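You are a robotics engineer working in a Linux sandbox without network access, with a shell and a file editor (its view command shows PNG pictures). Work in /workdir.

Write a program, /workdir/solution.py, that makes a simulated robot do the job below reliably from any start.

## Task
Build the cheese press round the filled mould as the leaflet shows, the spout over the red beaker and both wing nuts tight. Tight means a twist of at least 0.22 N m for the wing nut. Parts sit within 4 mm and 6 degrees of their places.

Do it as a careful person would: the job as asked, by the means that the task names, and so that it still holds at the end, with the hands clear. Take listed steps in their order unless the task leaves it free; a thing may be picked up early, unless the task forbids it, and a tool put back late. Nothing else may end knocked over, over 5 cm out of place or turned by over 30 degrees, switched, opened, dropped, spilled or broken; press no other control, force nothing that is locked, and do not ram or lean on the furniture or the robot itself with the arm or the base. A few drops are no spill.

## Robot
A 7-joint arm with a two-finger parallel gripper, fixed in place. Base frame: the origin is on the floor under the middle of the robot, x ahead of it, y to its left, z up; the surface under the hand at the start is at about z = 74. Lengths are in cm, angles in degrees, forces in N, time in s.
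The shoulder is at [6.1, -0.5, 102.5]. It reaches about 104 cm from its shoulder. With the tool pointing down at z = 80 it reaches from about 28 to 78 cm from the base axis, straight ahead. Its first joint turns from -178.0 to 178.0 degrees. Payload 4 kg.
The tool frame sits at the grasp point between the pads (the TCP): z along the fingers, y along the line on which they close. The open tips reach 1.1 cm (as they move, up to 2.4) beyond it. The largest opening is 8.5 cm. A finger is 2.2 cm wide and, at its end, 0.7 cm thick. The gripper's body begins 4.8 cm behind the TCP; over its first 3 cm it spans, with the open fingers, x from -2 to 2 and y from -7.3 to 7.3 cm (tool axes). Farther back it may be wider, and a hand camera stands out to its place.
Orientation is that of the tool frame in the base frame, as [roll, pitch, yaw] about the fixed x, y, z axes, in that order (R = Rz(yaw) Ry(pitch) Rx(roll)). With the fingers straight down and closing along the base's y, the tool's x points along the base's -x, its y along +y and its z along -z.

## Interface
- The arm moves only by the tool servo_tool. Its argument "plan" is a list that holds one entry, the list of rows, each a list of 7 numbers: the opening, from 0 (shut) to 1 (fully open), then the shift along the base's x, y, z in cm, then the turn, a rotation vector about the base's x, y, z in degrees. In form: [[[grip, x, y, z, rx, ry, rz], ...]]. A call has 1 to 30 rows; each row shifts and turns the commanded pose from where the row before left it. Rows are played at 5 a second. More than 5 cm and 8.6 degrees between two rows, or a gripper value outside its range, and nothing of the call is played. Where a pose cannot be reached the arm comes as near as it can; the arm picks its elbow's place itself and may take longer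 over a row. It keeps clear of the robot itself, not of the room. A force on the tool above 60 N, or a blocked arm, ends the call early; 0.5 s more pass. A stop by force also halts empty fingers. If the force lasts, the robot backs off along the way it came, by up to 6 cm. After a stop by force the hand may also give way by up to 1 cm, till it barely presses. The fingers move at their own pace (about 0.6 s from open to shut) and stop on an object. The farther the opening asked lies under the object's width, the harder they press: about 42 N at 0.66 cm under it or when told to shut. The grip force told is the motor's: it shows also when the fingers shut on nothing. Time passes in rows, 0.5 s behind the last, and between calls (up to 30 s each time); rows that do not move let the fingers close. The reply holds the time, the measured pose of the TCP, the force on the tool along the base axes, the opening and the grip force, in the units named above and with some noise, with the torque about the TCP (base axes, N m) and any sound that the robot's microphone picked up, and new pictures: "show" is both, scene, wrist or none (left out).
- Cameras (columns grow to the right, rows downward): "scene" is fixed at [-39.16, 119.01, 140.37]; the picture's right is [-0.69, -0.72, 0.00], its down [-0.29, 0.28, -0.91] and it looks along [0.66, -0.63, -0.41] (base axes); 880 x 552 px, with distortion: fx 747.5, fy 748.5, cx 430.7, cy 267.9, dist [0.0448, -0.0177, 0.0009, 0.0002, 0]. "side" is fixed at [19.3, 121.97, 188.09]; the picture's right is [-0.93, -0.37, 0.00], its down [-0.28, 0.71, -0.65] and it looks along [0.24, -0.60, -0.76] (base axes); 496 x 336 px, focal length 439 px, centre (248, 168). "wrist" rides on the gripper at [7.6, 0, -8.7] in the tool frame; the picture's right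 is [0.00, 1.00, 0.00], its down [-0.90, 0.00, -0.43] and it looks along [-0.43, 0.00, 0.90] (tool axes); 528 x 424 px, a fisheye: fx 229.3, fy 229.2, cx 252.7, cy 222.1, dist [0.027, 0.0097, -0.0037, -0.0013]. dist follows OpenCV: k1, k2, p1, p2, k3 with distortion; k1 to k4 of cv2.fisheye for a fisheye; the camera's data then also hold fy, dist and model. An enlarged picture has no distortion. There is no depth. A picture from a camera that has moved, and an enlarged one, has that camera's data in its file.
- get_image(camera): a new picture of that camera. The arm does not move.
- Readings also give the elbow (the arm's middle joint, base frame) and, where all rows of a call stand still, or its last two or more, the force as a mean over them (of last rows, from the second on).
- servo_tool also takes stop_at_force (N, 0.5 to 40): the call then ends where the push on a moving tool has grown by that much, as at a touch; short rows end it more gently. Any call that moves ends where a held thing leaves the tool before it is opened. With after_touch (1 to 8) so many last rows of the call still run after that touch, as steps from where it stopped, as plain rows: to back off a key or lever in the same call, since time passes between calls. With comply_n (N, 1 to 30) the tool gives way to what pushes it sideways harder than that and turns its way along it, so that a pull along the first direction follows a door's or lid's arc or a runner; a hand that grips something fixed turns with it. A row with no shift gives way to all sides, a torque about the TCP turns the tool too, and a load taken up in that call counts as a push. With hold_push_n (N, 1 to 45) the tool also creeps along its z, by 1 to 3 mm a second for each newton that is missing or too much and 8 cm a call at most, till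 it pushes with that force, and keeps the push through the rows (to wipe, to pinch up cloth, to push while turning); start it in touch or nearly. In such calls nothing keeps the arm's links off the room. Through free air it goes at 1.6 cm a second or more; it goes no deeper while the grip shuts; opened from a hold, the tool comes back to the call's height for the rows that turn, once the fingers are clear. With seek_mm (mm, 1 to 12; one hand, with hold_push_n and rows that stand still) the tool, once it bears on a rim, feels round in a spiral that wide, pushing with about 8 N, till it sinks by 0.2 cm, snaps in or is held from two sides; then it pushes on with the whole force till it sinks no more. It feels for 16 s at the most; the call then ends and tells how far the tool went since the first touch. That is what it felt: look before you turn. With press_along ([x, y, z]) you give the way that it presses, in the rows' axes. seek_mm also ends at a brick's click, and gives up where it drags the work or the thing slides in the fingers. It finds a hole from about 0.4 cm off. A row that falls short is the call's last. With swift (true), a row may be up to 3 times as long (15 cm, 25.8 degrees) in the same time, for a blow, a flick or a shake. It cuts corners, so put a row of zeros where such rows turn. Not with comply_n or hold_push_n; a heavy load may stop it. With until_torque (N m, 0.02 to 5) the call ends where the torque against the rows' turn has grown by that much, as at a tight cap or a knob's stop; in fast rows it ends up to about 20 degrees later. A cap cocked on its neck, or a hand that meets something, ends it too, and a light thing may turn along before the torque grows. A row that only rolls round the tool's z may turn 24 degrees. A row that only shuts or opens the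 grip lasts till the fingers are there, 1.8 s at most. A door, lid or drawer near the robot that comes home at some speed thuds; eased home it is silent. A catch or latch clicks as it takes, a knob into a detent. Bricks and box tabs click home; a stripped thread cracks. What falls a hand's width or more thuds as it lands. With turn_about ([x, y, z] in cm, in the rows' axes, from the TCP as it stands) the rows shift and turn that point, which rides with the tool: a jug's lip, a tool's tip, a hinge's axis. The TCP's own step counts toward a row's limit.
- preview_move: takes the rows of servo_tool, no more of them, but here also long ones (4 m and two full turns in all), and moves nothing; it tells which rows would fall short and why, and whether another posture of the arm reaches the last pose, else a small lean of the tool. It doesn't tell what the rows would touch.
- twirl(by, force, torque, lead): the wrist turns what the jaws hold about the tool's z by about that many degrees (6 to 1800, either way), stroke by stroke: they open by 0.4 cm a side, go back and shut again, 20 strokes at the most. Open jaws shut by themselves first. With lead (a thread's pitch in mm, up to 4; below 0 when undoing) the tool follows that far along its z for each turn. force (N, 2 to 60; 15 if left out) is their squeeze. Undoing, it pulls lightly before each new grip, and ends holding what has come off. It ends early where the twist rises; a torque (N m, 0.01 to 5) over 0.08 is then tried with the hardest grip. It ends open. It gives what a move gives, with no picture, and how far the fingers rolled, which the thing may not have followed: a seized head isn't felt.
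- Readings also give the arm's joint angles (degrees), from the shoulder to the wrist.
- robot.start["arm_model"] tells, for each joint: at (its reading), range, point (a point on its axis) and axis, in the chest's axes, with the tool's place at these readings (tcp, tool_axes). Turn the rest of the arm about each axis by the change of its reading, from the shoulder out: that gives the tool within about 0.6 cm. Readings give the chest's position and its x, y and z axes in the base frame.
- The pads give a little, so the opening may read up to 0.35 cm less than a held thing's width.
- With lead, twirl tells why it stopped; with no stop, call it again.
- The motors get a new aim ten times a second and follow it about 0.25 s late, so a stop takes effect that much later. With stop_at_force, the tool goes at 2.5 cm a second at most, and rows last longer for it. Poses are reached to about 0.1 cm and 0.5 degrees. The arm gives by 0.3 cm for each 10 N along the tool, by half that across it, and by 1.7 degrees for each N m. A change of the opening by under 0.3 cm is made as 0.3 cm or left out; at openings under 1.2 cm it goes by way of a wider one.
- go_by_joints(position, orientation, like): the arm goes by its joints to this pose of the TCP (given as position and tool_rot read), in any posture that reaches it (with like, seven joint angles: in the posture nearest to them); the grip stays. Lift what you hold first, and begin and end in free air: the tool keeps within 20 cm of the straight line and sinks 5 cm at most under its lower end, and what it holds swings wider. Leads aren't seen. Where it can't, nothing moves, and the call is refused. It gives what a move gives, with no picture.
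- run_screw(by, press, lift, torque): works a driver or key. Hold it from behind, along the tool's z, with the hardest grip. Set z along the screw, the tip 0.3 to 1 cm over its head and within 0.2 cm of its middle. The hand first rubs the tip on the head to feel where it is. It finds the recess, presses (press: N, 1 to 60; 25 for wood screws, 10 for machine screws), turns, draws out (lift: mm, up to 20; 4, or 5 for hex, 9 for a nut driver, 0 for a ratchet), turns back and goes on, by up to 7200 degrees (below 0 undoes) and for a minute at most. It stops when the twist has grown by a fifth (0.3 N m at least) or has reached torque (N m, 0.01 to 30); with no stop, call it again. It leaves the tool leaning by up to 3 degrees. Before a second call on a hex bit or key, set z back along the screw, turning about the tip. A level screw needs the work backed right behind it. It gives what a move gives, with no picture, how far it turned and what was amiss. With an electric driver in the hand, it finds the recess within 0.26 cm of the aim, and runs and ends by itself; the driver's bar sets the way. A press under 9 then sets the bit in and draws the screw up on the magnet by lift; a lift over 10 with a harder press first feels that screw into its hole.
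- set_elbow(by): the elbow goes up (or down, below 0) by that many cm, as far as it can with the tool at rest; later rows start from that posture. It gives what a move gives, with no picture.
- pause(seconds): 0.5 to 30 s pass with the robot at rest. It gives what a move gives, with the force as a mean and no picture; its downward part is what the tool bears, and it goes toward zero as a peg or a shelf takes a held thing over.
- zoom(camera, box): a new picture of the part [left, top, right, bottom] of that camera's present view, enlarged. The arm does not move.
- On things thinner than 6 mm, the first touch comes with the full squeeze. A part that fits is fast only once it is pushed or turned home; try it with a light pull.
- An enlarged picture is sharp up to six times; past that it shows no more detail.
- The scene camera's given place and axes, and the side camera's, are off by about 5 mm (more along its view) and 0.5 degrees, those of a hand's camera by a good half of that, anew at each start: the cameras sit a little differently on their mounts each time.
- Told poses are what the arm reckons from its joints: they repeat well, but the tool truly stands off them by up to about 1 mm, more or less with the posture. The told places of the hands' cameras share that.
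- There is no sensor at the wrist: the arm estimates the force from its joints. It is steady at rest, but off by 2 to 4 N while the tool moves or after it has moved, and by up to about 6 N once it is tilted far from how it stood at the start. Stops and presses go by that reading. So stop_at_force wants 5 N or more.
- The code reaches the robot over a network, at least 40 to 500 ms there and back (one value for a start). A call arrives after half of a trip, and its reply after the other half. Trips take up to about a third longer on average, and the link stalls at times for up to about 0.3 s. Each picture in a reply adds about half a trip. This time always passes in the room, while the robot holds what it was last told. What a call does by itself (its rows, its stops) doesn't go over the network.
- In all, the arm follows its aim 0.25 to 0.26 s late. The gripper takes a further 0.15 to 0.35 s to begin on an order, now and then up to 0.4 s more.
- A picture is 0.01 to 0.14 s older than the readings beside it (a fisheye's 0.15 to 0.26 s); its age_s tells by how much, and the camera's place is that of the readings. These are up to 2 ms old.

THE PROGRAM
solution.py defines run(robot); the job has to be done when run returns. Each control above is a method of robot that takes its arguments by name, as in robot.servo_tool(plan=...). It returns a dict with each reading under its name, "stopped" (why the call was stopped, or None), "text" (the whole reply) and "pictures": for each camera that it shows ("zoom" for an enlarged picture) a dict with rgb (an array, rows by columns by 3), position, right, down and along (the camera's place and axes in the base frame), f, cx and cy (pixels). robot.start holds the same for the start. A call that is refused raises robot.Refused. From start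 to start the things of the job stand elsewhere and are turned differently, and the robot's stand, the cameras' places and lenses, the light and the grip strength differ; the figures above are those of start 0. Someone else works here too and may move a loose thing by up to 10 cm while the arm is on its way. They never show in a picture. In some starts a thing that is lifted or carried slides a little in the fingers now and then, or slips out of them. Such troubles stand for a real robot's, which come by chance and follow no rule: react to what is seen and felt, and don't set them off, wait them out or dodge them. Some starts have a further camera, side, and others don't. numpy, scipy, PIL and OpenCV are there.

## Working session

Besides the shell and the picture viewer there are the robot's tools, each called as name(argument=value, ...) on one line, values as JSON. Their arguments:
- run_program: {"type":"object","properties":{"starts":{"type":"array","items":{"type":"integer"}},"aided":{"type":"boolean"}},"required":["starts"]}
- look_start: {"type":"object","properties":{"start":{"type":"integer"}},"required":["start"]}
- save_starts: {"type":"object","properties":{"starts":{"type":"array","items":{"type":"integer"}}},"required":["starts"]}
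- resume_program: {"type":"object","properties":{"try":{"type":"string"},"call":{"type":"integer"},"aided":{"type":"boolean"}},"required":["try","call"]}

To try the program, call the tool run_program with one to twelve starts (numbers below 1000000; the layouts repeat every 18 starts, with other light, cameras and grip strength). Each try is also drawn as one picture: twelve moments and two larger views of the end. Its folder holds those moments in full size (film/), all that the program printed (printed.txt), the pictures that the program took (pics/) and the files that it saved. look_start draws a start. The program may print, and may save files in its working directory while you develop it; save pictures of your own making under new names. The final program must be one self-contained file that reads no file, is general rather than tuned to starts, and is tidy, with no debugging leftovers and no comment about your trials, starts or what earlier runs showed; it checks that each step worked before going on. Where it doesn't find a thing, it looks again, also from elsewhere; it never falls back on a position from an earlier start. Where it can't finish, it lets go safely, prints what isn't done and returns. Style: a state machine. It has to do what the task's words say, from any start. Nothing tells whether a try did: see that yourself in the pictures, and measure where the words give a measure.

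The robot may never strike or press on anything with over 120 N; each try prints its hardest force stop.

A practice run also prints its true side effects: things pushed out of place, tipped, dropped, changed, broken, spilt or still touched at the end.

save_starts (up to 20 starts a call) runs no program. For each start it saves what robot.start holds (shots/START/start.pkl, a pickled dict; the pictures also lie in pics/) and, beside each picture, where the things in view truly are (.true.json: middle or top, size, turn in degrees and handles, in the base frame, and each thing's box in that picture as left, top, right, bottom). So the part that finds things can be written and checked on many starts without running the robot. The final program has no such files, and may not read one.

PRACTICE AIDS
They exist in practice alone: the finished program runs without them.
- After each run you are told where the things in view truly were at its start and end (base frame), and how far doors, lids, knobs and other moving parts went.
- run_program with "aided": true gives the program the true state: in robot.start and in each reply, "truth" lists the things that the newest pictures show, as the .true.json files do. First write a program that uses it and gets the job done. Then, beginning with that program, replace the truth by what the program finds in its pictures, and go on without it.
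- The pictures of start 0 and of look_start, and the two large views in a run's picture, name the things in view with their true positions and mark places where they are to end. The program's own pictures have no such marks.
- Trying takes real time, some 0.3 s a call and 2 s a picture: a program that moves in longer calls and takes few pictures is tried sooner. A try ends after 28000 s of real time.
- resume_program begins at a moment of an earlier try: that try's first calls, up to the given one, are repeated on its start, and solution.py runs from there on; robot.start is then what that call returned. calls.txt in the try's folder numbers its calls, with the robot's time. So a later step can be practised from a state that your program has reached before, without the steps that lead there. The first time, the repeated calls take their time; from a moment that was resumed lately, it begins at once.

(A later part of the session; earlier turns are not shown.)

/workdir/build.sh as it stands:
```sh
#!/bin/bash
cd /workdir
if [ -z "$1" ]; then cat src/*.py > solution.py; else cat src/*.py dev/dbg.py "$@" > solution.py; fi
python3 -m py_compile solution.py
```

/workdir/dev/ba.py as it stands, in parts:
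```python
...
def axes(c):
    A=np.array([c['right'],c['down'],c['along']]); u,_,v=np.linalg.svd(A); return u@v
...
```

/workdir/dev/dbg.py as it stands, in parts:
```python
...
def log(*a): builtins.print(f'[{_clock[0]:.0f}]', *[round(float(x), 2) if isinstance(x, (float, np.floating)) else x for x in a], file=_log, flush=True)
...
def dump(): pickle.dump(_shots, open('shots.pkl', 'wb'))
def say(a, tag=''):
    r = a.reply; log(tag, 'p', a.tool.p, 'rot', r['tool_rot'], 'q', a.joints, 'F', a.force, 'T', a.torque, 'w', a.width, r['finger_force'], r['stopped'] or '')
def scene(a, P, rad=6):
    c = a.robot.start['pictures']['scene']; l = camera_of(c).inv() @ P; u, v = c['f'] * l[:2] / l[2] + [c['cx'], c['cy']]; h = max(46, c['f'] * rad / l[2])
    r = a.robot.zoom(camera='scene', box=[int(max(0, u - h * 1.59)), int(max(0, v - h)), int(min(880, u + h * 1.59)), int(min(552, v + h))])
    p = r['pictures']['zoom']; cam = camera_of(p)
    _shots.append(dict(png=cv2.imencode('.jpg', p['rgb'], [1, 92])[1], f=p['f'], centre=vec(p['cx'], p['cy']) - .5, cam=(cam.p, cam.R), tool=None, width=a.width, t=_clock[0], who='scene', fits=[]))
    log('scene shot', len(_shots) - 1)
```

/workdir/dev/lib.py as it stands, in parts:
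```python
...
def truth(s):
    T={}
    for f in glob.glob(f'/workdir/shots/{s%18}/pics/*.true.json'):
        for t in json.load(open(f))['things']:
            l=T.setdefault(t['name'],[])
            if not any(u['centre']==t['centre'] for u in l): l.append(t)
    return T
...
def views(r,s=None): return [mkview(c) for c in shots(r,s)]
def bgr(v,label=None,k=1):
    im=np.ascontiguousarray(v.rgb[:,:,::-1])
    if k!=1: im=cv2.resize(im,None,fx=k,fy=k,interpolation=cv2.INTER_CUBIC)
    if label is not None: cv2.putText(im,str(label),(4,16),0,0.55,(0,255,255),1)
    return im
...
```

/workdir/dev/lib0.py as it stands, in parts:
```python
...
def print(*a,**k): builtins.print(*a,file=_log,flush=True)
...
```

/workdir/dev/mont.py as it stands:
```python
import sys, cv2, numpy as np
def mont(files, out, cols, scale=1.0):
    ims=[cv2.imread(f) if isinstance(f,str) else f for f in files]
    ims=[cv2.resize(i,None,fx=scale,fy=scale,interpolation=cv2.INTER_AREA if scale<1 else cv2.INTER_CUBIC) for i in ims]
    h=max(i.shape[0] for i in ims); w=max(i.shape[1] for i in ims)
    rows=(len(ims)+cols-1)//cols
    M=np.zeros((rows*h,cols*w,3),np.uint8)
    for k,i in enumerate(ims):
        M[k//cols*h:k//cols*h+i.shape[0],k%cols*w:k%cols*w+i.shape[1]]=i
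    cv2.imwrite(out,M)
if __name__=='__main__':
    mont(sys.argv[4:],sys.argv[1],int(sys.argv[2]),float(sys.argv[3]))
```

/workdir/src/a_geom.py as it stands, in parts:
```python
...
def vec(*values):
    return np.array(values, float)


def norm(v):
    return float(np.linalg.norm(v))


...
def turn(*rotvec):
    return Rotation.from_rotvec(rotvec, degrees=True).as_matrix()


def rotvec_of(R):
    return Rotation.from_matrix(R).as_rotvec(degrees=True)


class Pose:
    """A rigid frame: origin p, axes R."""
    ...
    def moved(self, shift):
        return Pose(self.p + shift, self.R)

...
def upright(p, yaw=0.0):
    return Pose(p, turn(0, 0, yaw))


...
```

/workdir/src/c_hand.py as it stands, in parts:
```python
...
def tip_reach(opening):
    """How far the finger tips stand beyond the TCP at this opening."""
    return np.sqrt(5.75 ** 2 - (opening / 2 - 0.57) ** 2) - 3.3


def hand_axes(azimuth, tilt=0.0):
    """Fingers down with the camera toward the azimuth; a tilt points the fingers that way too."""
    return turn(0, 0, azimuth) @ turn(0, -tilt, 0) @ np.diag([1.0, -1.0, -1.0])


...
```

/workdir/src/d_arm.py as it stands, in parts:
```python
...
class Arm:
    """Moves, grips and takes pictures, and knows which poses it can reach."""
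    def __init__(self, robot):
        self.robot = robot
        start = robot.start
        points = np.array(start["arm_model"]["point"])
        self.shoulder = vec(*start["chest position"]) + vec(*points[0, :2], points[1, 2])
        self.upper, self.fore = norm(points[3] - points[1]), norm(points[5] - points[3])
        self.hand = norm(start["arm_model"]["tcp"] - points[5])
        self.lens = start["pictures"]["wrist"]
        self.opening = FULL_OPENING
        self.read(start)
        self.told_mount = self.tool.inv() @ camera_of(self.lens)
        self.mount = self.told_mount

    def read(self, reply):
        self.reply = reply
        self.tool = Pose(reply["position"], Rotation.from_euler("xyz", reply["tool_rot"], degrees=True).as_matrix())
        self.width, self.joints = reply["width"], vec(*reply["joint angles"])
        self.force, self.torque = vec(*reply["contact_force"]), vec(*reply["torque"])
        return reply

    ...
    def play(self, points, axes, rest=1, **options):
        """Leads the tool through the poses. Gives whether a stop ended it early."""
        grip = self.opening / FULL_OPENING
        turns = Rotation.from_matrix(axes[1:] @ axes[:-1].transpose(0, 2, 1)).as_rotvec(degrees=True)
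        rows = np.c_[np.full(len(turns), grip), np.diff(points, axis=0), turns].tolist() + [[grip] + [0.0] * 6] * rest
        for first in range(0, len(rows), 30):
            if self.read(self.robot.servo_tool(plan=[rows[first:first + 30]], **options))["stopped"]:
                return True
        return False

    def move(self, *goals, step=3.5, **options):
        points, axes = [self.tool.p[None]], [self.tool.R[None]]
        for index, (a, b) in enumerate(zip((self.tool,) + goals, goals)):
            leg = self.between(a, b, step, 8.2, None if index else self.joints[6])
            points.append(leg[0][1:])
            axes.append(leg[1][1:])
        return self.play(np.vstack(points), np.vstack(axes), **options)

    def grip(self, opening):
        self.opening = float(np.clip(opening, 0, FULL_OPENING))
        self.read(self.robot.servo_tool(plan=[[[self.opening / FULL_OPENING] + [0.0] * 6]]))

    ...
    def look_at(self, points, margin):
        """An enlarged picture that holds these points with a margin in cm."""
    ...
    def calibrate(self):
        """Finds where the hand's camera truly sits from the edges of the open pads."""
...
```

View /workdir/v/a.png

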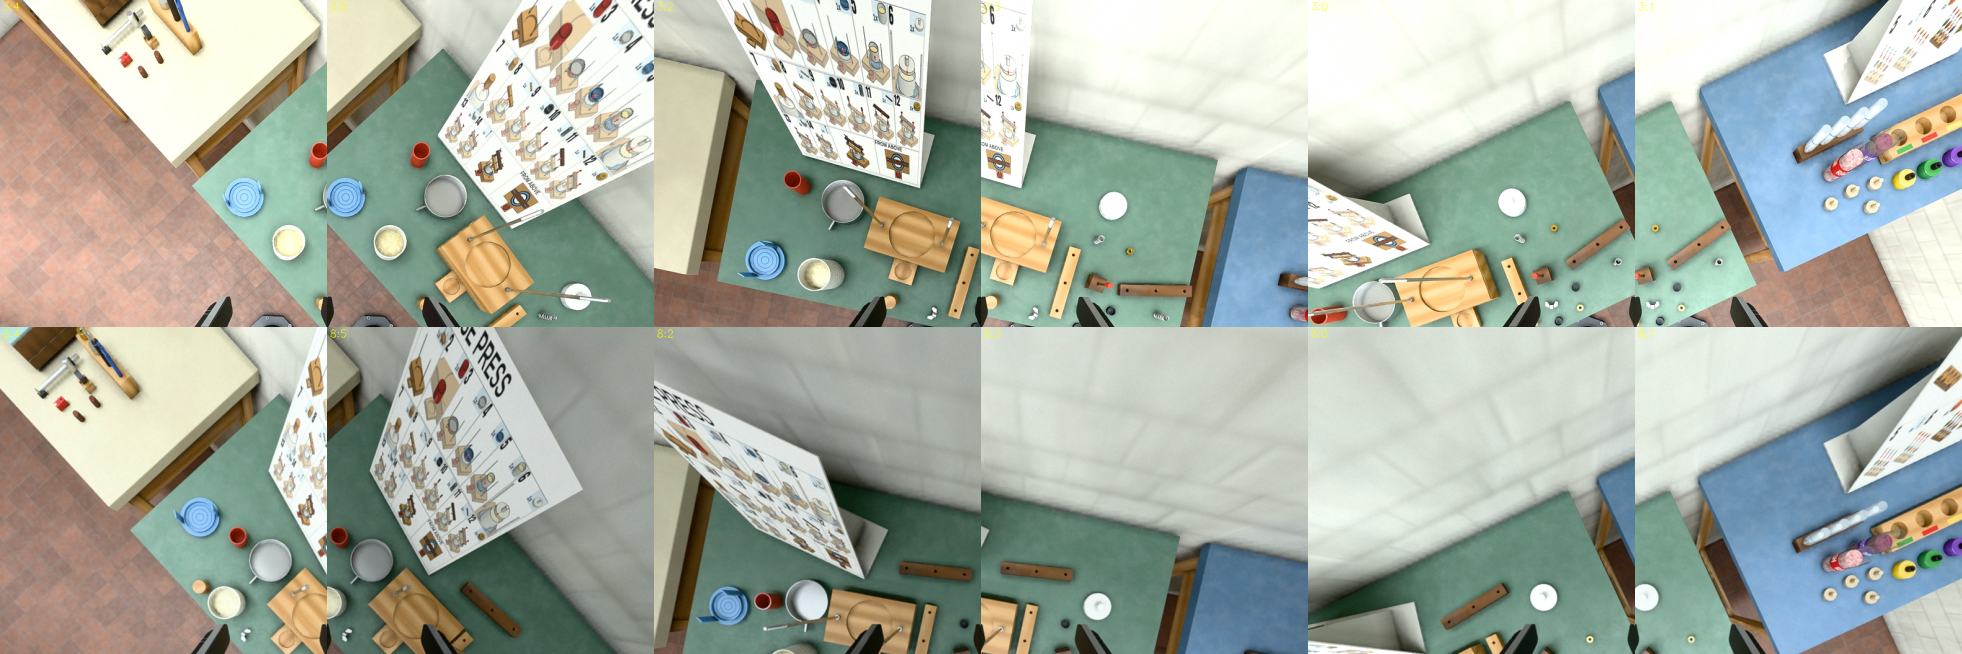

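```bash
cd /workdir; python3 - <<'EOF'
exec(open('/workdir/dev/lib.py').read())
for s in range(18):
    T=truth(s); b=T['cheese press base'][0]; o=upright(b['centre'],b['yaw'])@vec(0,3.75,0)
    rods=[norm((upright(o,b['yaw'])@vec(x,0,0)-vec(6,0,0))[:2]) for x in(-10,10)]
    def f(n): 
        t=T.get(n,[None])[0]
        return '-' if t is None else f"{t['centre'][0]:.0f},{t['centre'][1]:.0f},{t['yaw']:.0f}"
    print(s,f"base {o[0]:.0f},{o[1]:.0f},{b['yaw']:.0f} rods {rods[0]:.0f} {rods[1]:.0f}",'pan',f('whey pan'),'pl',f('draining plate'),'mould',f('filled cheese mould'),'bk',f('whey beaker'),'fol',f('cheese follower'),'bars',f('pressure bar'),f('top bar'),'g',f('gauge rod'))
print(list(T))
EOF
```

```text
0 base 64,25,-90 rods 68 60 pan 67,49,-101 pl 49,72,101 mould 47,50,-81 bk 69,66,132 fol 77,-19,71 bars 71,6,3 63,-1,0 g 64,-11,-57
1 base 70,20,-86 rods 70 65 pan 72,44,-90 pl 55,58,91 mould 55,42,-3 bk 75,63,137 fol 77,-16,76 bars 62,0,-1 70,-6,0 g 56,-13,-59
2 base 69,16,-173 rods 75 55 pan 72,50,-64 pl 49,64,-135 mould 50,43,-32 bk 68,68,55 fol 88,-12,0 bars 60,0,0 59,-6,-1 g 58,-18,-93
3 base 71,20,-95 rods 73 65 pan 76,46,-108 pl 53,69,159 mould 53,46,45 bk 81,62,172 fol 90,-11,171 bars 60,-0,-4 64,-32,101 g 62,-11,-98
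4 base 62,25,-88 rods 66 59 pan 68,53,132 pl 46,69,40 mould 43,50,-87 bk 67,72,54 fol 72,-17,171 bars 56,7,1 62,-2,-4 g 53,-14,-77
5 base 67,13,-178 rods 72 53 pan 64,39,-89 pl 58,61,-12 mould 48,42,-89 bk 76,57,156 fol 82,-30,-14 bars 58,-3,-4 59,-13,-1 g 61,-19,-93
6 base 70,16,-94 rods 70 63 pan 69,41,-90 pl 60,60,-166 mould 52,39,101 bk 83,42,-156 fol 79,-30,33 bars 64,-5,5 64,-13,-3 g 64,-23,-98
7 base 67,19,-92 rods 68 61 pan 65,44,-90 pl 54,67,71 mould 48,44,52 bk 71,60,3 fol 72,-25,-63 bars 60,-0,1 62,-8,2 g 59,-16,-113
8 base 49,29,-88 rods 58 48 pan 50,53,-85 pl 44,81,-31 mould 31,52,89 bk 48,66,70 fol 63,-11,104 bars 46,11,0 71,12,96 g 44,-3,-67
9 base 73,14,-88 rods 71 67 pan 71,43,-88 pl 48,54,-122 mould 50,35,-83 bk 66,64,-77 fol 92,-22,104 bars 61,-5,3 66,-11,1 g 68,-21,-118
10 base 65,19,-87 rods 65 60 pan 67,50,-101 pl 45,64,-164 mould 46,43,-78 bk 68,68,75 fol 80,-18,-128 bars 63,0,1 62,-6,0 g 66,-16,-81
11 base 70,25,-86 rods 73 67 pan 71,51,-86 pl 60,74,-100 mould 53,48,36 bk 80,66,20 fol 83,-18,154 bars 74,6,-1 63,-2,-3 g 53,-9,-100
12 base 62,29,-86 rods 67 60 pan 62,53,-91 pl 50,72,-163 mould 45,53,-88 bk 66,67,16 fol 70,-13,-13 bars 58,11,1 55,3,0 g 57,-4,-107
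13 base 64,15,-92 rods 64 58 pan 62,42,-99 pl 44,63,-72 mould 43,45,-110 bk 62,58,20 fol 74,-32,-170 bars 58,-4,1 50,-12,-5 g 54,-21,-93
14 base 60,25,-86 rods 64 57 pan 64,51,-93 pl 44,69,-54 mould 41,48,-112 bk 59,64,-9 fol 76,-15,105 bars 56,6,0 53,-1,-179 g 60,-10,-112
15 base 71,19,-2 rods 59 78 pan 67,42,93 pl 56,64,-78 mould 47,35,22 bk 51,47,43 fol 84,-16,23 bars 55,-2,-1 59,-10,2 g 66,-18,-106
16 base 64,20,-90 rods 66 59 pan 68,44,-96 pl 52,68,179 mould 45,44,-13 bk 81,14,154 fol 62,-29,30 bars 57,0,-3 62,-6,0 g 49,-14,-103
17 base 66,19,-89 rods 66 61 pan 66,44,-81 pl 53,69,94 mould 46,42,-97 bk 73,66,177 fol 54,-33,135 bars 58,1,-2 72,-6,176 g 62,-16,-83
['cheese press base', 'whey beaker', 'whey pan', 'draining plate', 'filled cheese mould', 'cheese follower', 'pusher block', 'pressure bar', 'top bar', 'gauge rod', 'spring cup', 'press spring', 'thick washer']
```

```bash
cd /workdir; python3 - <<'EOF'
import re
p='src/d_arm.py'; s=open(p).read()
s=s.replace('''        self.read(start)
        self.told_mount''','''        self.read(start)
        self.aim = self.tool
        self.told_mount''')
s=s.replace('''            if self.read(self.robot.servo_tool(plan=[rows[first:first + 30]], **options))["stopped"]:
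                return True
        return False
''','''            reply = self.read(self.robot.servo_tool(plan=[rows[first:first + 30]], **options))
            if reply["stopped"] or "out of reach" in reply["text"]:
                self.aim = self.tool
                return True
        self.aim = Pose(points[-1], axes[-1])
        return False
''')
s=s.replace('''        points, axes = [self.tool.p[None]], [self.tool.R[None]]
        for index, (a, b) in enumerate(zip((self.tool,) + goals, goals)):''','''        points, axes = [self.aim.p[None]], [self.aim.R[None]]
        for index, (a, b) in enumerate(zip((self.aim,) + goals, goals)):''')
open(p,'w').write(s)
EOF
cat > dev/e2.py <<'EOF'
TRUTH=@@T@@
def txt(a): log('   TEXT',a.reply['text'].replace('\n','; ')[:700])
def run(robot):
  try:
    a=Arm(robot); say(a,'start')
    T={t['name']:t for t in robot.start['truth']}; c=T['cheese press base']['centre']
    s=min(TRUTH,key=lambda k:norm(vec(*TRUTH[k]['cheese press base'][0]['centre'])-c)); T={k:v[0] for k,v in TRUTH[s].items()}; log('layout',s)
    def P(n): return upright([*T[n]['centre'][:2],74],T[n]['yaw'])
    B=P('cheese press base')@Pose([0,3.75,0])
    a.move(Pose([45,0,106],hand_axes(0,20))); log('cal',a.calibrate())
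    def err(G,tag): log(tag,'err mm',10*(a.tool.p-G.p),rotvec_of(a.tool.R@G.R.T),'F',a.force,'T',a.torque)
    if s==10:
        G=Pose([60,-5,100],hand_axes(-5,30))
        for d in ([3,0,0],[-3,0,0],[0,3,0],[0,-3,0],[0,0,3],[0,0,-3],[0,3,3],[0,-3,3]):
            a.move(G.moved(d)); a.move(G); err(G,d); a.read(robot.pause(seconds=2)); err(G,'      pause')
        for d in ([0,3,0],[0,-3,0],[3,0,0]):
            a.move(G.moved(d)); a.move(G.moved(vec(*d)/6)); a.move(G,step=.05); err(G,f'slow {d}')
        for d in ([0,3,0],[0,-3,0]):
            a.move(G.moved(d)); a.move(G.moved([0,0,1]));err(G.moved([0,0,1]),f'above {d}')
            for k in (.75,.5,.25,0): a.move(G.moved([0,0,k]),step=.1);err(G.moved([0,0,k]),'   down')
        # torque reading while turning in the air
        for k in (60,-60,60,-60):
            G=Pose(G.p,turn(0,0,-k)@G.R); a.move(G); err(G,f'turn {k}'); a.read(robot.pause(seconds=1)); err(G,'      pause')
        for tq in (.3,.15,.08):
            G2=Pose(G.p,turn(0,0,-60)@G.R); st=a.move(G2,until_torque=tq); log(tq,st,a.reply['stopped']); a.move(G)
    if s==13:
        a.grip(0); G=Pose(B@vec(0,-5,0)*[1,1,0]+[0,0,78.9],hand_axes(B.yaw+90,0)); G=Pose(B@vec(0,-4,5.6),hand_axes(B.yaw+90,0)); G.p[2]=74+4.35+tip_reach(0)
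        a.move(Pose([45,15,100],G.R),G.moved([0,0,8]),G); say(a,'in recess')
        for k in range(4):
            a.move(a.aim.moved(B.R@vec(0,-1,0)),step=.3,stop_at_force=30); say(a,'pull'); 
        txt(a); scene(a,B.p,20); a.move(a.aim.moved(B.R@vec(0,1,0))); a.move(a.aim.moved([0,0,12]))
    if s==12:
        for n,loc,az,w,z in (('filled cheese mould',(0,-4.85),0,2.6,4.7),('draining plate',(6.1,0),None,4.5,2.0),('whey pan',(7.05,0),None,3,.5)):
            p=P(n)
            if n[0]=='f': p=upright(p.p,45); az=45
            if n[0]=='w': p=p@Pose([0,1.7,0]); az=p.yaw+90
            if n[0]=='d': az=p.yaw+180
            G=Pose(p@vec(*loc,0),hand_axes(az,0 if n[0]!='w' else 15)); G.p[2]=74+z+tip_reach(0.3 if n[0]!='d' else 2.4)+(.1 if n[0]=='w' else 0)
            a.move(Pose([42,25,104],hand_axes(30,10)),Pose([40,50,100],hand_axes(40,10)),G.moved([0,0,8])); a.grip(w); a.move(G,step=1,stop_at_force=10); say(a,n)
            a.read(robot.pause(seconds=1)); f0=a.force; a.look_at(p.p,8)
            a.grip(0); say(a,'shut'); a.move(G.moved([0,0,5]),step=1); a.read(robot.pause(seconds=1)); say(a,'up'); log(a.force-f0); txt(a); a.look_at(p.p+[0,0,5],8); scene(a,p.p+[0,0,7],9)
            a.move(G.moved([0,0,.6]),step=1); a.move(G.moved([0,0,-.4]),step=.15,stop_at_force=6); say(a,'down'); txt(a); a.grip(w); a.move(G.moved([0,0,8]),Pose([40,50,100],hand_axes(40,10)))
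  except Exception: log(traceback.format_exc())
  dump()
EOF
python3 - <<'EOF'
exec(open('/workdir/dev/lib.py').read())
T={s:{k:[dict(centre=t['centre'],yaw=t['yaw']) for t in v] for k,v in truth(s).items()} for s in (10,12,13)}
open('/workdir/dev/e2x.py','w').write(open('/workdir/dev/e2.py').read().replace('@@T@@',repr(T)))
EOF
./build.sh dev/e2x.py
```

```text
(no output)
```

run_program(starts=[10,12,13], aided=true)

```text
start 10: the program ran to its end; ended at 102 s after 62 calls; force stops 0; side effects: none; picture: runs/007_start10/film.png
truly, at the start (base frame, cm): cheese press base middle [60.9, 18.6, 85.6], turned -87.0 degrees; whey beaker middle [67.9, 68.3, 75.8], turned 75.0 degrees; whey pan middle [66.9, 50.3, 75.1], turned -101.0 degrees; draining plate middle [45.2, 63.6, 76.1], turned -164.0 degrees; filled cheese mould middle [46.4, 42.6, 77.3], turned -78.0 degrees; cheese follower middle [79.5, -17.8, 75.8], turned -128.0 degrees; pusher block middle [42.0, 29.1, 75.7], turned -88.0 degrees; pressure bar middle [63.1, 0.2, 74.9], turned 1.0 degrees; top bar middle [61.5, -6.5, 74.8], turned 0.0 degrees; gauge rod middle [65.6, -16.5, 79.4], turned -81.0 degrees; spring cup middle [79.3, -2.6, 74.6], turned -115.0 degrees; press spring middle [59.3, -33.8, 75.8], turned -125.0 degrees; thick washer middle [43.8, 4.4, 74.4], turned 118.0 degrees; spring cup middle [67.0, -25.3, 74.6], turned 66.0 degrees; press spring middle [55.3, -25.3, 75.8], turned -164.0 degrees; thick washer middle [46.9, -13.3, 74.4], turned -77.0 degrees
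truly, at the end (base frame, cm): cheese press base middle [60.9, 18.6, 85.6], turned -87.0 degrees; whey beaker middle [67.9, 68.3, 75.8], turned 75.0 degrees; whey pan middle [66.9, 50.3, 75.1], turned -101.0 degrees; draining plate middle [45.2, 63.6, 76.1], turned -164.0 degrees; filled cheese mould middle [46.4, 42.6, 77.3], turned -78.0 degrees; cheese follower middle [79.5, -17.8, 75.8], turned -128.0 degrees; pusher block middle [42.0, 29.1, 75.7], turned -88.0 degrees; pressure bar middle [63.1, 0.2, 74.9], turned 1.0 degrees; top bar middle [61.5, -6.5, 74.8], turned 0.0 degrees; gauge rod middle [65.6, -16.5, 79.4], turned -81.0 degrees; spring cup middle [79.3, -2.6, 74.6], turned -115.0 degrees; press spring middle [59.3, -33.8, 75.8], turned -125.0 degrees; thick washer middle [43.8, 4.4, 74.4], turned 118.0 degrees; spring cup middle [67.0, -25.3, 74.6], turned 66.0 degrees; press spring middle [55.3, -25.3, 75.8], turned -164.0 degrees; thick washer middle [46.9, -13.3, 74.4], turned -77.0 degrees

start 12: the program ran to its end; ended at 91 s after 45 calls; force stops 0; side effects: none; picture: runs/007_start12/film.png
truly, at the start (base frame, cm): cheese press base middle [58.0, 28.8, 85.6], turned -86.0 degrees; whey beaker middle [65.9, 67.0, 75.8], turned 16.0 degrees; whey pan middle [62.4, 53.2, 75.1], turned -91.0 degrees; draining plate middle [50.2, 71.6, 76.1], turned -163.0 degrees; filled cheese mould middle [45.1, 53.0, 77.3], turned -88.0 degrees; cheese follower middle [69.5, -12.8, 75.8], turned -13.0 degrees; pusher block middle [37.2, 29.1, 75.7], turned -78.0 degrees; pressure bar middle [58.3, 10.6, 74.9], turned 1.0 degrees; top bar middle [54.6, 3.3, 74.8], turned 0.0 degrees; gauge rod middle [56.8, -4.5, 79.4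], turned -107.0 degrees; spring cup middle [56.3, -18.6, 74.6], turned 20.0 degrees; press spring middle [46.8, -3.3, 75.8], turned 99.0 degrees; thick washer middle [42.1, -6.9, 74.4], turned 45.0 degrees; spring cup middle [45.3, -12.9, 74.6], turned 139.0 degrees; press spring middle [42.1, 9.8, 75.8], turned 157.0 degrees; thick washer middle [39.0, -16.2, 74.4], turned 168.0 degrees
truly, at the end (base frame, cm): cheese press base middle [58.0, 28.8, 85.6], turned -86.0 degrees; whey beaker middle [65.9, 67.0, 75.8], turned 16.0 degrees; whey pan middle [62.7, 53.3, 75.1], turned -94.0 degrees; draining plate middle [50.2, 71.6, 76.1], turned -163.0 degrees; filled cheese mould middle [45.3, 53.0, 77.3], turned -88.0 degrees; cheese follower middle [69.5, -12.8, 75.8], turned -13.0 degrees; pusher block middle [37.2, 29.1, 75.7], turned -78.0 degrees; pressure bar middle [58.3, 10.6, 74.9], turned 1.0 degrees; top bar middle [54.6, 3.3, 74.8], turned 0.0 degrees; gauge rod middle [56.8, -4.5, 79.4], turned -107.0 degrees; spring cup middle [56.3, -18.6, 74.6], turned 20.0 degrees; press spring middle [46.8, -3.3, 75.8], turned 99.0 degrees; thick washer middle [42.1, -6.9, 74.4], turned 45.0 degrees; spring cup middle [45.3, -12.9, 74.6], turned 139.0 degrees; press spring middle [42.1, 9.8, 75.8], turned 157.0 degrees; thick washer middle [39.0, -16.2, 74.4], turned 168.0 degrees

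start 13: the program ran to its end; ended at 24 s after 12 calls; force stops 0; side effects: none; picture: runs/007_start13/film.png
truly, at the start (base frame, cm): cheese press base middle [60.6, 14.9, 85.6], turned -92.0 degrees; whey beaker middle [61.5, 57.8, 75.8], turned 20.0 degrees; whey pan middle [62.5, 41.9, 75.1], turned -99.0 degrees; draining plate middle [44.2, 62.9, 76.1], turned -72.0 degrees; filled cheese mould middle [43.2, 45.3, 77.3], turned -110.0 degrees; cheese follower middle [73.7, -32.2, 75.8], turned -170.0 degrees; pusher block middle [41.9, 16.1, 75.7], turned -169.0 degrees; pressure bar middle [58.0, -3.7, 74.9], turned 1.0 degrees; top bar middle [50.1, -12.0, 74.8], turned -5.0 degrees; gauge rod middle [54.2, -21.1, 79.4], turned -93.0 degrees; spring cup middle [39.0, 4.4, 74.6], turned -92.0 degrees; press spring middle [64.2, -23.7, 75.8], turned 165.0 degrees; thick washer middle [39.7, -20.2, 74.4], turned -10.0 degrees; spring cup middle [77.3, -5.0, 74.6], turned -159.0 degrees; press spring middle [54.6, -32.8, 75.8], turned 68.0 degrees; thick washer middle [48.1, -37.5, 74.4], turned 10.0 degrees
truly, at the end (base frame, cm): cheese press base middle [59.4, 14.9, 85.6], turned -92.0 degrees; whey beaker middle [61.5, 57.8, 75.8], turned 20.0 degrees; whey pan middle [62.5, 41.9, 75.1], turned -99.0 degrees; draining plate middle [44.2, 62.9, 76.1], turned -72.0 degrees; filled cheese mould middle [43.2, 45.3, 77.3], turned -110.0 degrees; cheese follower middle [73.7, -32.2, 75.8], turned -170.0 degrees; pusher block middle [41.9, 16.1, 75.7], turned -169.0 degrees; pressure bar middle [58.0, -3.7, 74.9], turned 1.0 degrees; top bar middle [50.1, -12.0, 74.8], turned -5.0 degrees; gauge rod middle [54.2, -21.1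, 79.4], turned -93.0 degrees; spring cup middle [39.0, 4.4, 74.6], turned -92.0 degrees; press spring middle [64.2, -23.7, 75.8], turned 165.0 degrees; thick washer middle [39.7, -20.2, 74.4], turned -10.0 degrees; spring cup middle [77.3, -5.0, 74.6], turned -159.0 degrees; press spring middle [54.6, -32.8, 75.8], turned 68.0 degrees; thick washer middle [48.1, -37.5, 74.4], turned 10.0 degrees
```

```bash
cd /workdir; sed 's/rot \[[^]]*\]//' runs/007_start10/log.txt | cut -c1-150; sed 's/rot \[[^]]*\]//; s/q \[[^]]*\]//' runs/007_start1[23]/log.txt | cut -c1-420; python3 - <<'EOF'
exec(open('/workdir/dev/lib.py').read())
V=views(7,12)[2:]
mont([cv2.resize(bgr(v),None,fx=400/v.size[1],fy=400/v.size[1]) for v in V],'v/a.png',3,.9)
EOF
```

```text
[0] start p [ 51.63   4.66 103.64]  q [-31.5  35.4 -66.6  80.4  32.3  84.8 146.3] F [0. 0. 0.] T [0. 0. 0.] w 8.52 0.1 
[0] layout 10
[6] cal True
[9] [3, 0, 0] err mm [-1.6 -0.8 -1.5] [-0.09  0.01 -0.05] F [-1.7  2.3 -0.3] T [-0.31 -0.36 -0.13]
[12]       pause err mm [-1.3 -0.7 -1.5] [-0.09  0.01 -0.05] F [-1.6  2.3 -0.2] T [-0.3  -0.34 -0.12]
[14] [-3, 0, 0] err mm [-1.3 -0.8 -0.8] [-0.08  0.11 -0.05] F [-2.3  2.6 -1.6] T [-0.36 -0.52 -0.1 ]
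[16]       pause err mm [-1.5 -0.8 -0.9] [-0.09  0.01 -0.05] F [-2.3  2.6 -1.5] T [-0.36 -0.52 -0.1 ]
[18] [0, 3, 0] err mm [-1.2 -1.1 -1. ] [-0.09  0.01 -0.05] F [-1.1  2.  -4.3] T [-0.24 -0.55 -0.02]
[21]       pause err mm [-1.1 -0.9 -1. ] [-0.09  0.01 -0.05] F [-1.3  2.  -4.1] T [-0.23 -0.55 -0.03]
[23] [0, -3, 0] err mm [-1.4 -1.2 -1. ] [-0.17  0.02 -0.1 ] F [-3.1  1.5  0.4] T [-0.09 -0.47 -0.03]
[25]       pause err mm [-1.4 -1.4 -1.1] [-0.09  0.01 -0.05] F [-2.9  1.4  0.3] T [-0.08 -0.46 -0.04]
[27] [0, 0, 3] err mm [-1.5 -0.9 -1. ] [-0.09  0.01 -0.05] F [-1.5  2.8 -2.3] T [-0.35 -0.48 -0.14]
[30]       pause err mm [-1.6 -0.8 -1.1] [-0.09  0.01 -0.05] F [-1.6  2.8 -2.3] T [-0.36 -0.48 -0.14]
[32] [0, 0, -3] err mm [-1.3 -1.2 -0.9] [-0.09  0.01 -0.05] F [-0.5  3.6 -1. ] T [-0.35 -0.26 -0.25]
[34]       pause err mm [-1.4 -1.1 -1.3] [-0.09  0.01 -0.05] F [-0.6  3.5 -1.1] T [-0.34 -0.27 -0.23]
[37] [0, 3, 3] err mm [-1.3 -1.  -1.4] [-0.09  0.01 -0.05] F [-2.2  4.  -2. ] T [-0.46 -0.46 -0.1 ]
[39]       pause err mm [-1.2 -0.8 -1.1] [-0.09  0.01 -0.05] F [-2.   4.  -1.9] T [-0.47 -0.43 -0.11]
[42] [0, -3, 3] err mm [-1.7 -0.5 -1.4] [-0.09  0.01 -0.05] F [-1.4  2.7  0.2] T [-0.29 -0.28 -0.09]
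[44]       pause err mm [-1.6 -0.7 -1.1] [-0.09  0.01 -0.05] F [-1.4  2.7  0.2] T [-0.29 -0.28 -0.1 ]
[49] slow [0, 3, 0] err mm [-1.6 -1.3 -1.4] [-0.09  0.01 -0.05] F [-2.6  4.3 -1.5] T [-0.42 -0.42 -0.15]
[54] slow [0, -3, 0] err mm [-1.2 -1.5 -0.9] [-0.09  0.01 -0.05] F [-2.1  3.2 -1.7] T [-0.31 -0.49 -0.05]
[59] slow [3, 0, 0] err mm [-1.  -0.3 -1.5] [-0.09  0.01 -0.05] F [-1.7  1.4 -3. ] T [-0.11 -0.56 -0.06]
[61] above [0, 3, 0] err mm [-1.2 -1.1 -1. ] [-0.09  0.01 -0.05] F [-1.7  3.1 -0.1] T [-0.36 -0.31 -0.18]
[62]    down err mm [-1.  -0.9 -0.9] [-0.09  0.01 -0.05] F [ 0.3  3.9 -2.8] T [-0.45 -0.26 -0.24]
[63]    down err mm [-1.  -0.6 -0.7] [-0.09  0.01 -0.05] F [-1.6  3.1 -2.3] T [-0.36 -0.5  -0.16]
[65]    down err mm [-1.2 -1.  -0.8] [-0.09  0.01 -0.05] F [-0.5  4.9 -0.1] T [-0.55 -0.22 -0.27]
[66]    down err mm [-0.8 -1.4 -0.8] [-0.09  0.01 -0.05] F [-0.1  3.6  0.6] T [-0.4  -0.13 -0.16]
[68] above [0, -3, 0] err mm [-1.4 -0.7 -0.9] [-0.17  0.01 -0.  ] F [-0.4  3.1  1.4] T [-0.32 -0.08 -0.18]
[70]    down err mm [-1.1 -1.2 -0.7] [-0.09  0.01 -0.05] F [-1.7  4.1 -2.2] T [-0.47 -0.52 -0.23]
[71]    down err mm [-1.1 -1.4 -0.5] [-0.09  0.01 -0.05] F [-2.1  3.7 -1.4] T [-0.38 -0.51 -0.15]
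[72]    down err mm [-1.4 -1.5 -0.3] [-0.09  0.01 -0.05] F [-2.6  1.8 -2.2] T [-0.15 -0.66 -0.03]
[74]    down err mm [-1.5 -0.9 -0.4] [-0.09  0.01 -0.05] F [ 0.   2.8 -1.4] T [-0.26 -0.28 -0.14]
[76] turn 60 err mm [-1.3 -0.1  0.4] [-0.16  0.11  0.1 ] F [-2.6  1.8 -0.9] T [-0.23 -0.54  0.19]
[78]       pause err mm [-1.5 -0.3  0.2] [-0.16  0.11  0.1 ] F [-2.7  1.9 -0.8] T [-0.24 -0.55  0.19]
[80] turn -60 err mm [-1.3 -1.2  0. ] [-0.02 -0.2  -0.1 ] F [-0.3  2.8 -0.6] T [-0.28 -0.13 -0.1 ]
[82]       pause err mm [-1.5 -0.8 -0.2] [-0.01 -0.1  -0.1 ] F [-0.2  2.3 -0.4] T [-0.21 -0.07 -0.08]
[84] turn 60 err mm [-1.3 -0.5  0. ] [0.02 0.2  0.  ] F [-0.8  1.5 -3.3] T [-0.38 -0.23  0.07]
[85]       pause err mm [-1.5 -0.6 -0.2] [0.02 0.2  0.1 ] F [-0.8  1.5 -3.3] T [-0.39 -0.23  0.07]
[88] turn -60 err mm [-1.5 -0.8 -0.4] [0.01 0.1  0.  ] F [-2.8  2.5 -3.3] T [-0.27 -0.7  -0.07]
[89]       pause err mm [-1.5 -0.9 -0.3] [ 0.01  0.1  -0.1 ] F [-2.2  2.5 -3.1] T [-0.27 -0.63 -0.08]
[92] 0.3 False None
[97] 0.15 True stopped in row 9: the torque grew by the amount asked; the commanded pose is now the measured one
[100] 0.08 True stopped in row 3: the torque grew by the amount asked; the commanded pose is now the measured one
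[0] start p [ 16.78  42.84 101.16]   F [0. 0. 0.] T [0. 0. 0.] w 8.52 0.0 
[0] layout 12
[6] cal True
[18] filled cheese mould p [48.52 49.57 80.99]   F [-0.5  0.3 -0.5] T [-0.1   0.03  0.02] w 2.61 0.1 
[22] shut p [48.53 49.58 81.02]   F [-0.5  0.1 -0.9] T [-0.16  0.03  0.03] w 0.39 31.0 
[26] up p [48.52 49.53 85.98]   F [-0.1 -0.8 -4. ] T [-0.22 -0.03 -0.1 ] w 0.39 31.2 
[26] [ 0.3 -1.  -3.5]
[26]    TEXT clock: 25.7; position: [48.52, 49.53, 85.98]; tool_rot: [179.8, 0.0, 44.9]; contact_force: [-0.1, -0.8, -4.0]; mean force: [-0.22, -0.82, -3.95]; torque: [-0.22, -0.03, -0.1]; width: 0.39; finger_force: 31.2; joint angles: [50.9, 56.4, 4.2, 49.9, -3.4, 73.8, -2.7]; elbow: [28.51, 26.9, 125.69]; chest position: [0.02, 0.01, 102.47]; chest axes: [[1.0, 0.0, -0.0001], [0.0, 1.0, -0.0001], [0.0001, 0.0001, 1
[26] scene shot 4
[31] down p [48.59 49.52 81.01]   F [-0.9 -0.7 -1.7] T [0.01 0.2  0.05] w 0.39 31.8 stopped in row 8: the force on the tool changed by as much as was asked; the commanded pose now lies on the row's line, as far along as the tool got
[31]    TEXT clock: 31.1; position: [48.59, 49.52, 81.01]; tool_rot: [-179.8, 0.0, 44.9]; contact_force: [-0.9, -0.7, -1.7]; torque: [0.01, 0.2, 0.05]; width: 0.39; finger_force: 31.8; joint angles: [50.5, 59.4, 3.7, 52.9, -3.6, 67.8, -2.3]; elbow: [29.39, 27.6, 123.91]; joints allow a turn about the tool's z of: [190.0, -200.0]; chest position: [0.01, 0.0, 102.47]; chest axes: [[1.0, 0.0, 0.0], [0.0, 1.0, 0.0], [0.0
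[43] draining plate p [42.73 62.89 90.43]   F [-0.8  0.8  0. ] T [-0.21  0.08  0.08] w 4.47 0.1 
[48] shut p [42.74 62.89 90.46]   F [-0.8  0.8  0. ] T [-0.2   0.09  0.06] w 0.0 24.2 
[50] up p [42.72 63.04 90.2 ]   F [-0.7  0.8  0. ] T [-0.15  0.05 -0.02] w 0.0 24.4 
[50] [0.1 0.  0. ]
[50]    TEXT clock: 50.5; position: [42.72, 63.04, 90.2]; tool_rot: [-179.8, -4.0, 24.7]; contact_force: [-0.7, 0.8, 0.0]; mean force: [-0.71, 0.83, 0.0]; torque: [-0.15, 0.05, -0.02]; width: 0.0; finger_force: 24.4; joint angles: [60.7, 74.4, 10.6, 2.0, -8.4, 100.3, -35.2]; elbow: [26.31, 35.11, 113.71]; chest position: [0.01, 0.0, 102.47]; chest axes: [[1.0, 0.0, 0.0], [0.0, 1.0, 0.0], [0.0, 0.0, 1.0]]
[50] scene shot 7
[56] down p [42.8  63.71 88.19]   F [0.2 0.1 0.5] T [-0.12  0.3   0.03] w 0.0 23.6 
[56]    TEXT clock: 56.1; position: [42.8, 63.71, 88.19]; tool_rot: [-179.4, -4.1, 23.7]; contact_force: [0.2, 0.1, 0.5]; torque: [-0.12, 0.3, 0.03]; width: 0.0; finger_force: 23.6; joint angles: [60.9, 76.1, 20.2, 1.2, -18.1, 99.2, -36.5]; elbow: [26.4, 35.48, 112.27]; out of reach, approached as far as the arm can: row 9 (row 9: joint 4 at its end (1 is at the shoulder); short by 0.3 cm and 0.0 degrees); joints all
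[72] whey pan p [63.92 46.15 77.24]   F [ 1.  -0.1  2.3] T [-0.2   0.29 -0.02] w 3.0 0.0 
[76] shut p [63.89 46.15 77.03]   F [0.5 0.  0.1] T [-0.14  0.27 -0.16] w 0.36 30.1 
[80] up p [63.89 46.11 82.05]   F [ 0.7  0.2 -1.3] T [-0.12  0.18 -0.18] w 0.36 30.2 
[80] [-0.4  0.3 -3.7]
[80]    TEXT clock: 79.8; position: [63.89, 46.11, 82.05]; tool_rot: [-179.8, -14.9, -1.1]; contact_force: [0.7, 0.2, -1.3]; mean force: [0.64, 0.18, -1.24]; torque: [-0.12, 0.18, -0.18]; width: 0.36; finger_force: 30.2; joint angles: [50.7, 65.0, 26.1, 43.2, -15.3, 63.3, -36.9]; elbow: [30.7, 29.2, 120.0]; chest position: [0.01, 0.0, 102.47]; chest axes: [[1.0, 0.0, 0.0], [0.0, 1.0, 0.0], [0.0, 0.0, 1.0]]
[80] scene shot 10
[85] down p [63.91 46.16 77.04]   F [0.2 0.4 2.2] T [-0.28  0.23 -0.1 ] w 0.36 30.5 
[85]    TEXT clock: 85.2; position: [63.91, 46.16, 77.04]; tool_rot: [-179.6, -15.1, -1.1]; contact_force: [0.2, 0.4, 2.2]; torque: [-0.28, 0.23, -0.1]; width: 0.36; finger_force: 30.5; joint angles: [51.7, 68.5, 28.0, 45.7, -18.6, 57.9, -35.9]; elbow: [30.8, 30.4, 117.6]; joints allow a turn about the tool's z of: [150.0, -230.0]; chest position: [0.0, 0.0, 102.47]; chest axes: [[1.0, 0.0, 0.0001], [0.0, 1.0, 0.0], 
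[0] start p [ 42.36 -17.91 106.73]   F [0. 0. 0.] T [0. 0. 0.] w 8.53 0.1 
[0] layout 13
[6] cal True
[13] in recess p [60.43 14.91 80.7 ]   F [-0.8 -0.2  0. ] T [-0.07  0.1   0.03] w 0.0 32.8 
[15] pull p [59.47 15.05 80.77]   F [ 0.3 -1.1 -1.1] T [ 0.16  0.31 -0.06] w 0.0 32.9 
[17] pull p [58.44 15.08 80.74]   F [ 0.3 -0.3  0.3] T [ 0.13  0.25 -0.06] w 0.0 33.0 
[19] pull p [57.81 14.98 80.86]   F [ 6.7 -1.2  0. ] T [0.09 0.19 0.02] w 0.0 33.0 
[20] pull p [57.02 15.03 80.97]   F [ 6.7 -1.5  0.9] T [0.08 0.07 0.06] w 0.0 33.7 
[20]    TEXT clock: 20.4; position: [57.02, 15.03, 80.97]; tool_rot: [179.9, -0.9, -2.1]; contact_force: [6.7, -1.5, 0.9]; torque: [0.08, 0.07, 0.06]; width: 0.0; finger_force: 33.7; joint angles: [24.0, 44.1, 12.7, 88.1, -11.4, 48.2, -9.4]; elbow: [33.11, 11.5, 132.6]; joints allow a turn about the tool's z of: [200.0, -240.0]; chest position: [0.0, -0.02, 102.48]; chest axes: [[1.0, 0.0, -0.0001], [0.0, 1.0, 0.0], 
[20] scene shot 2
```

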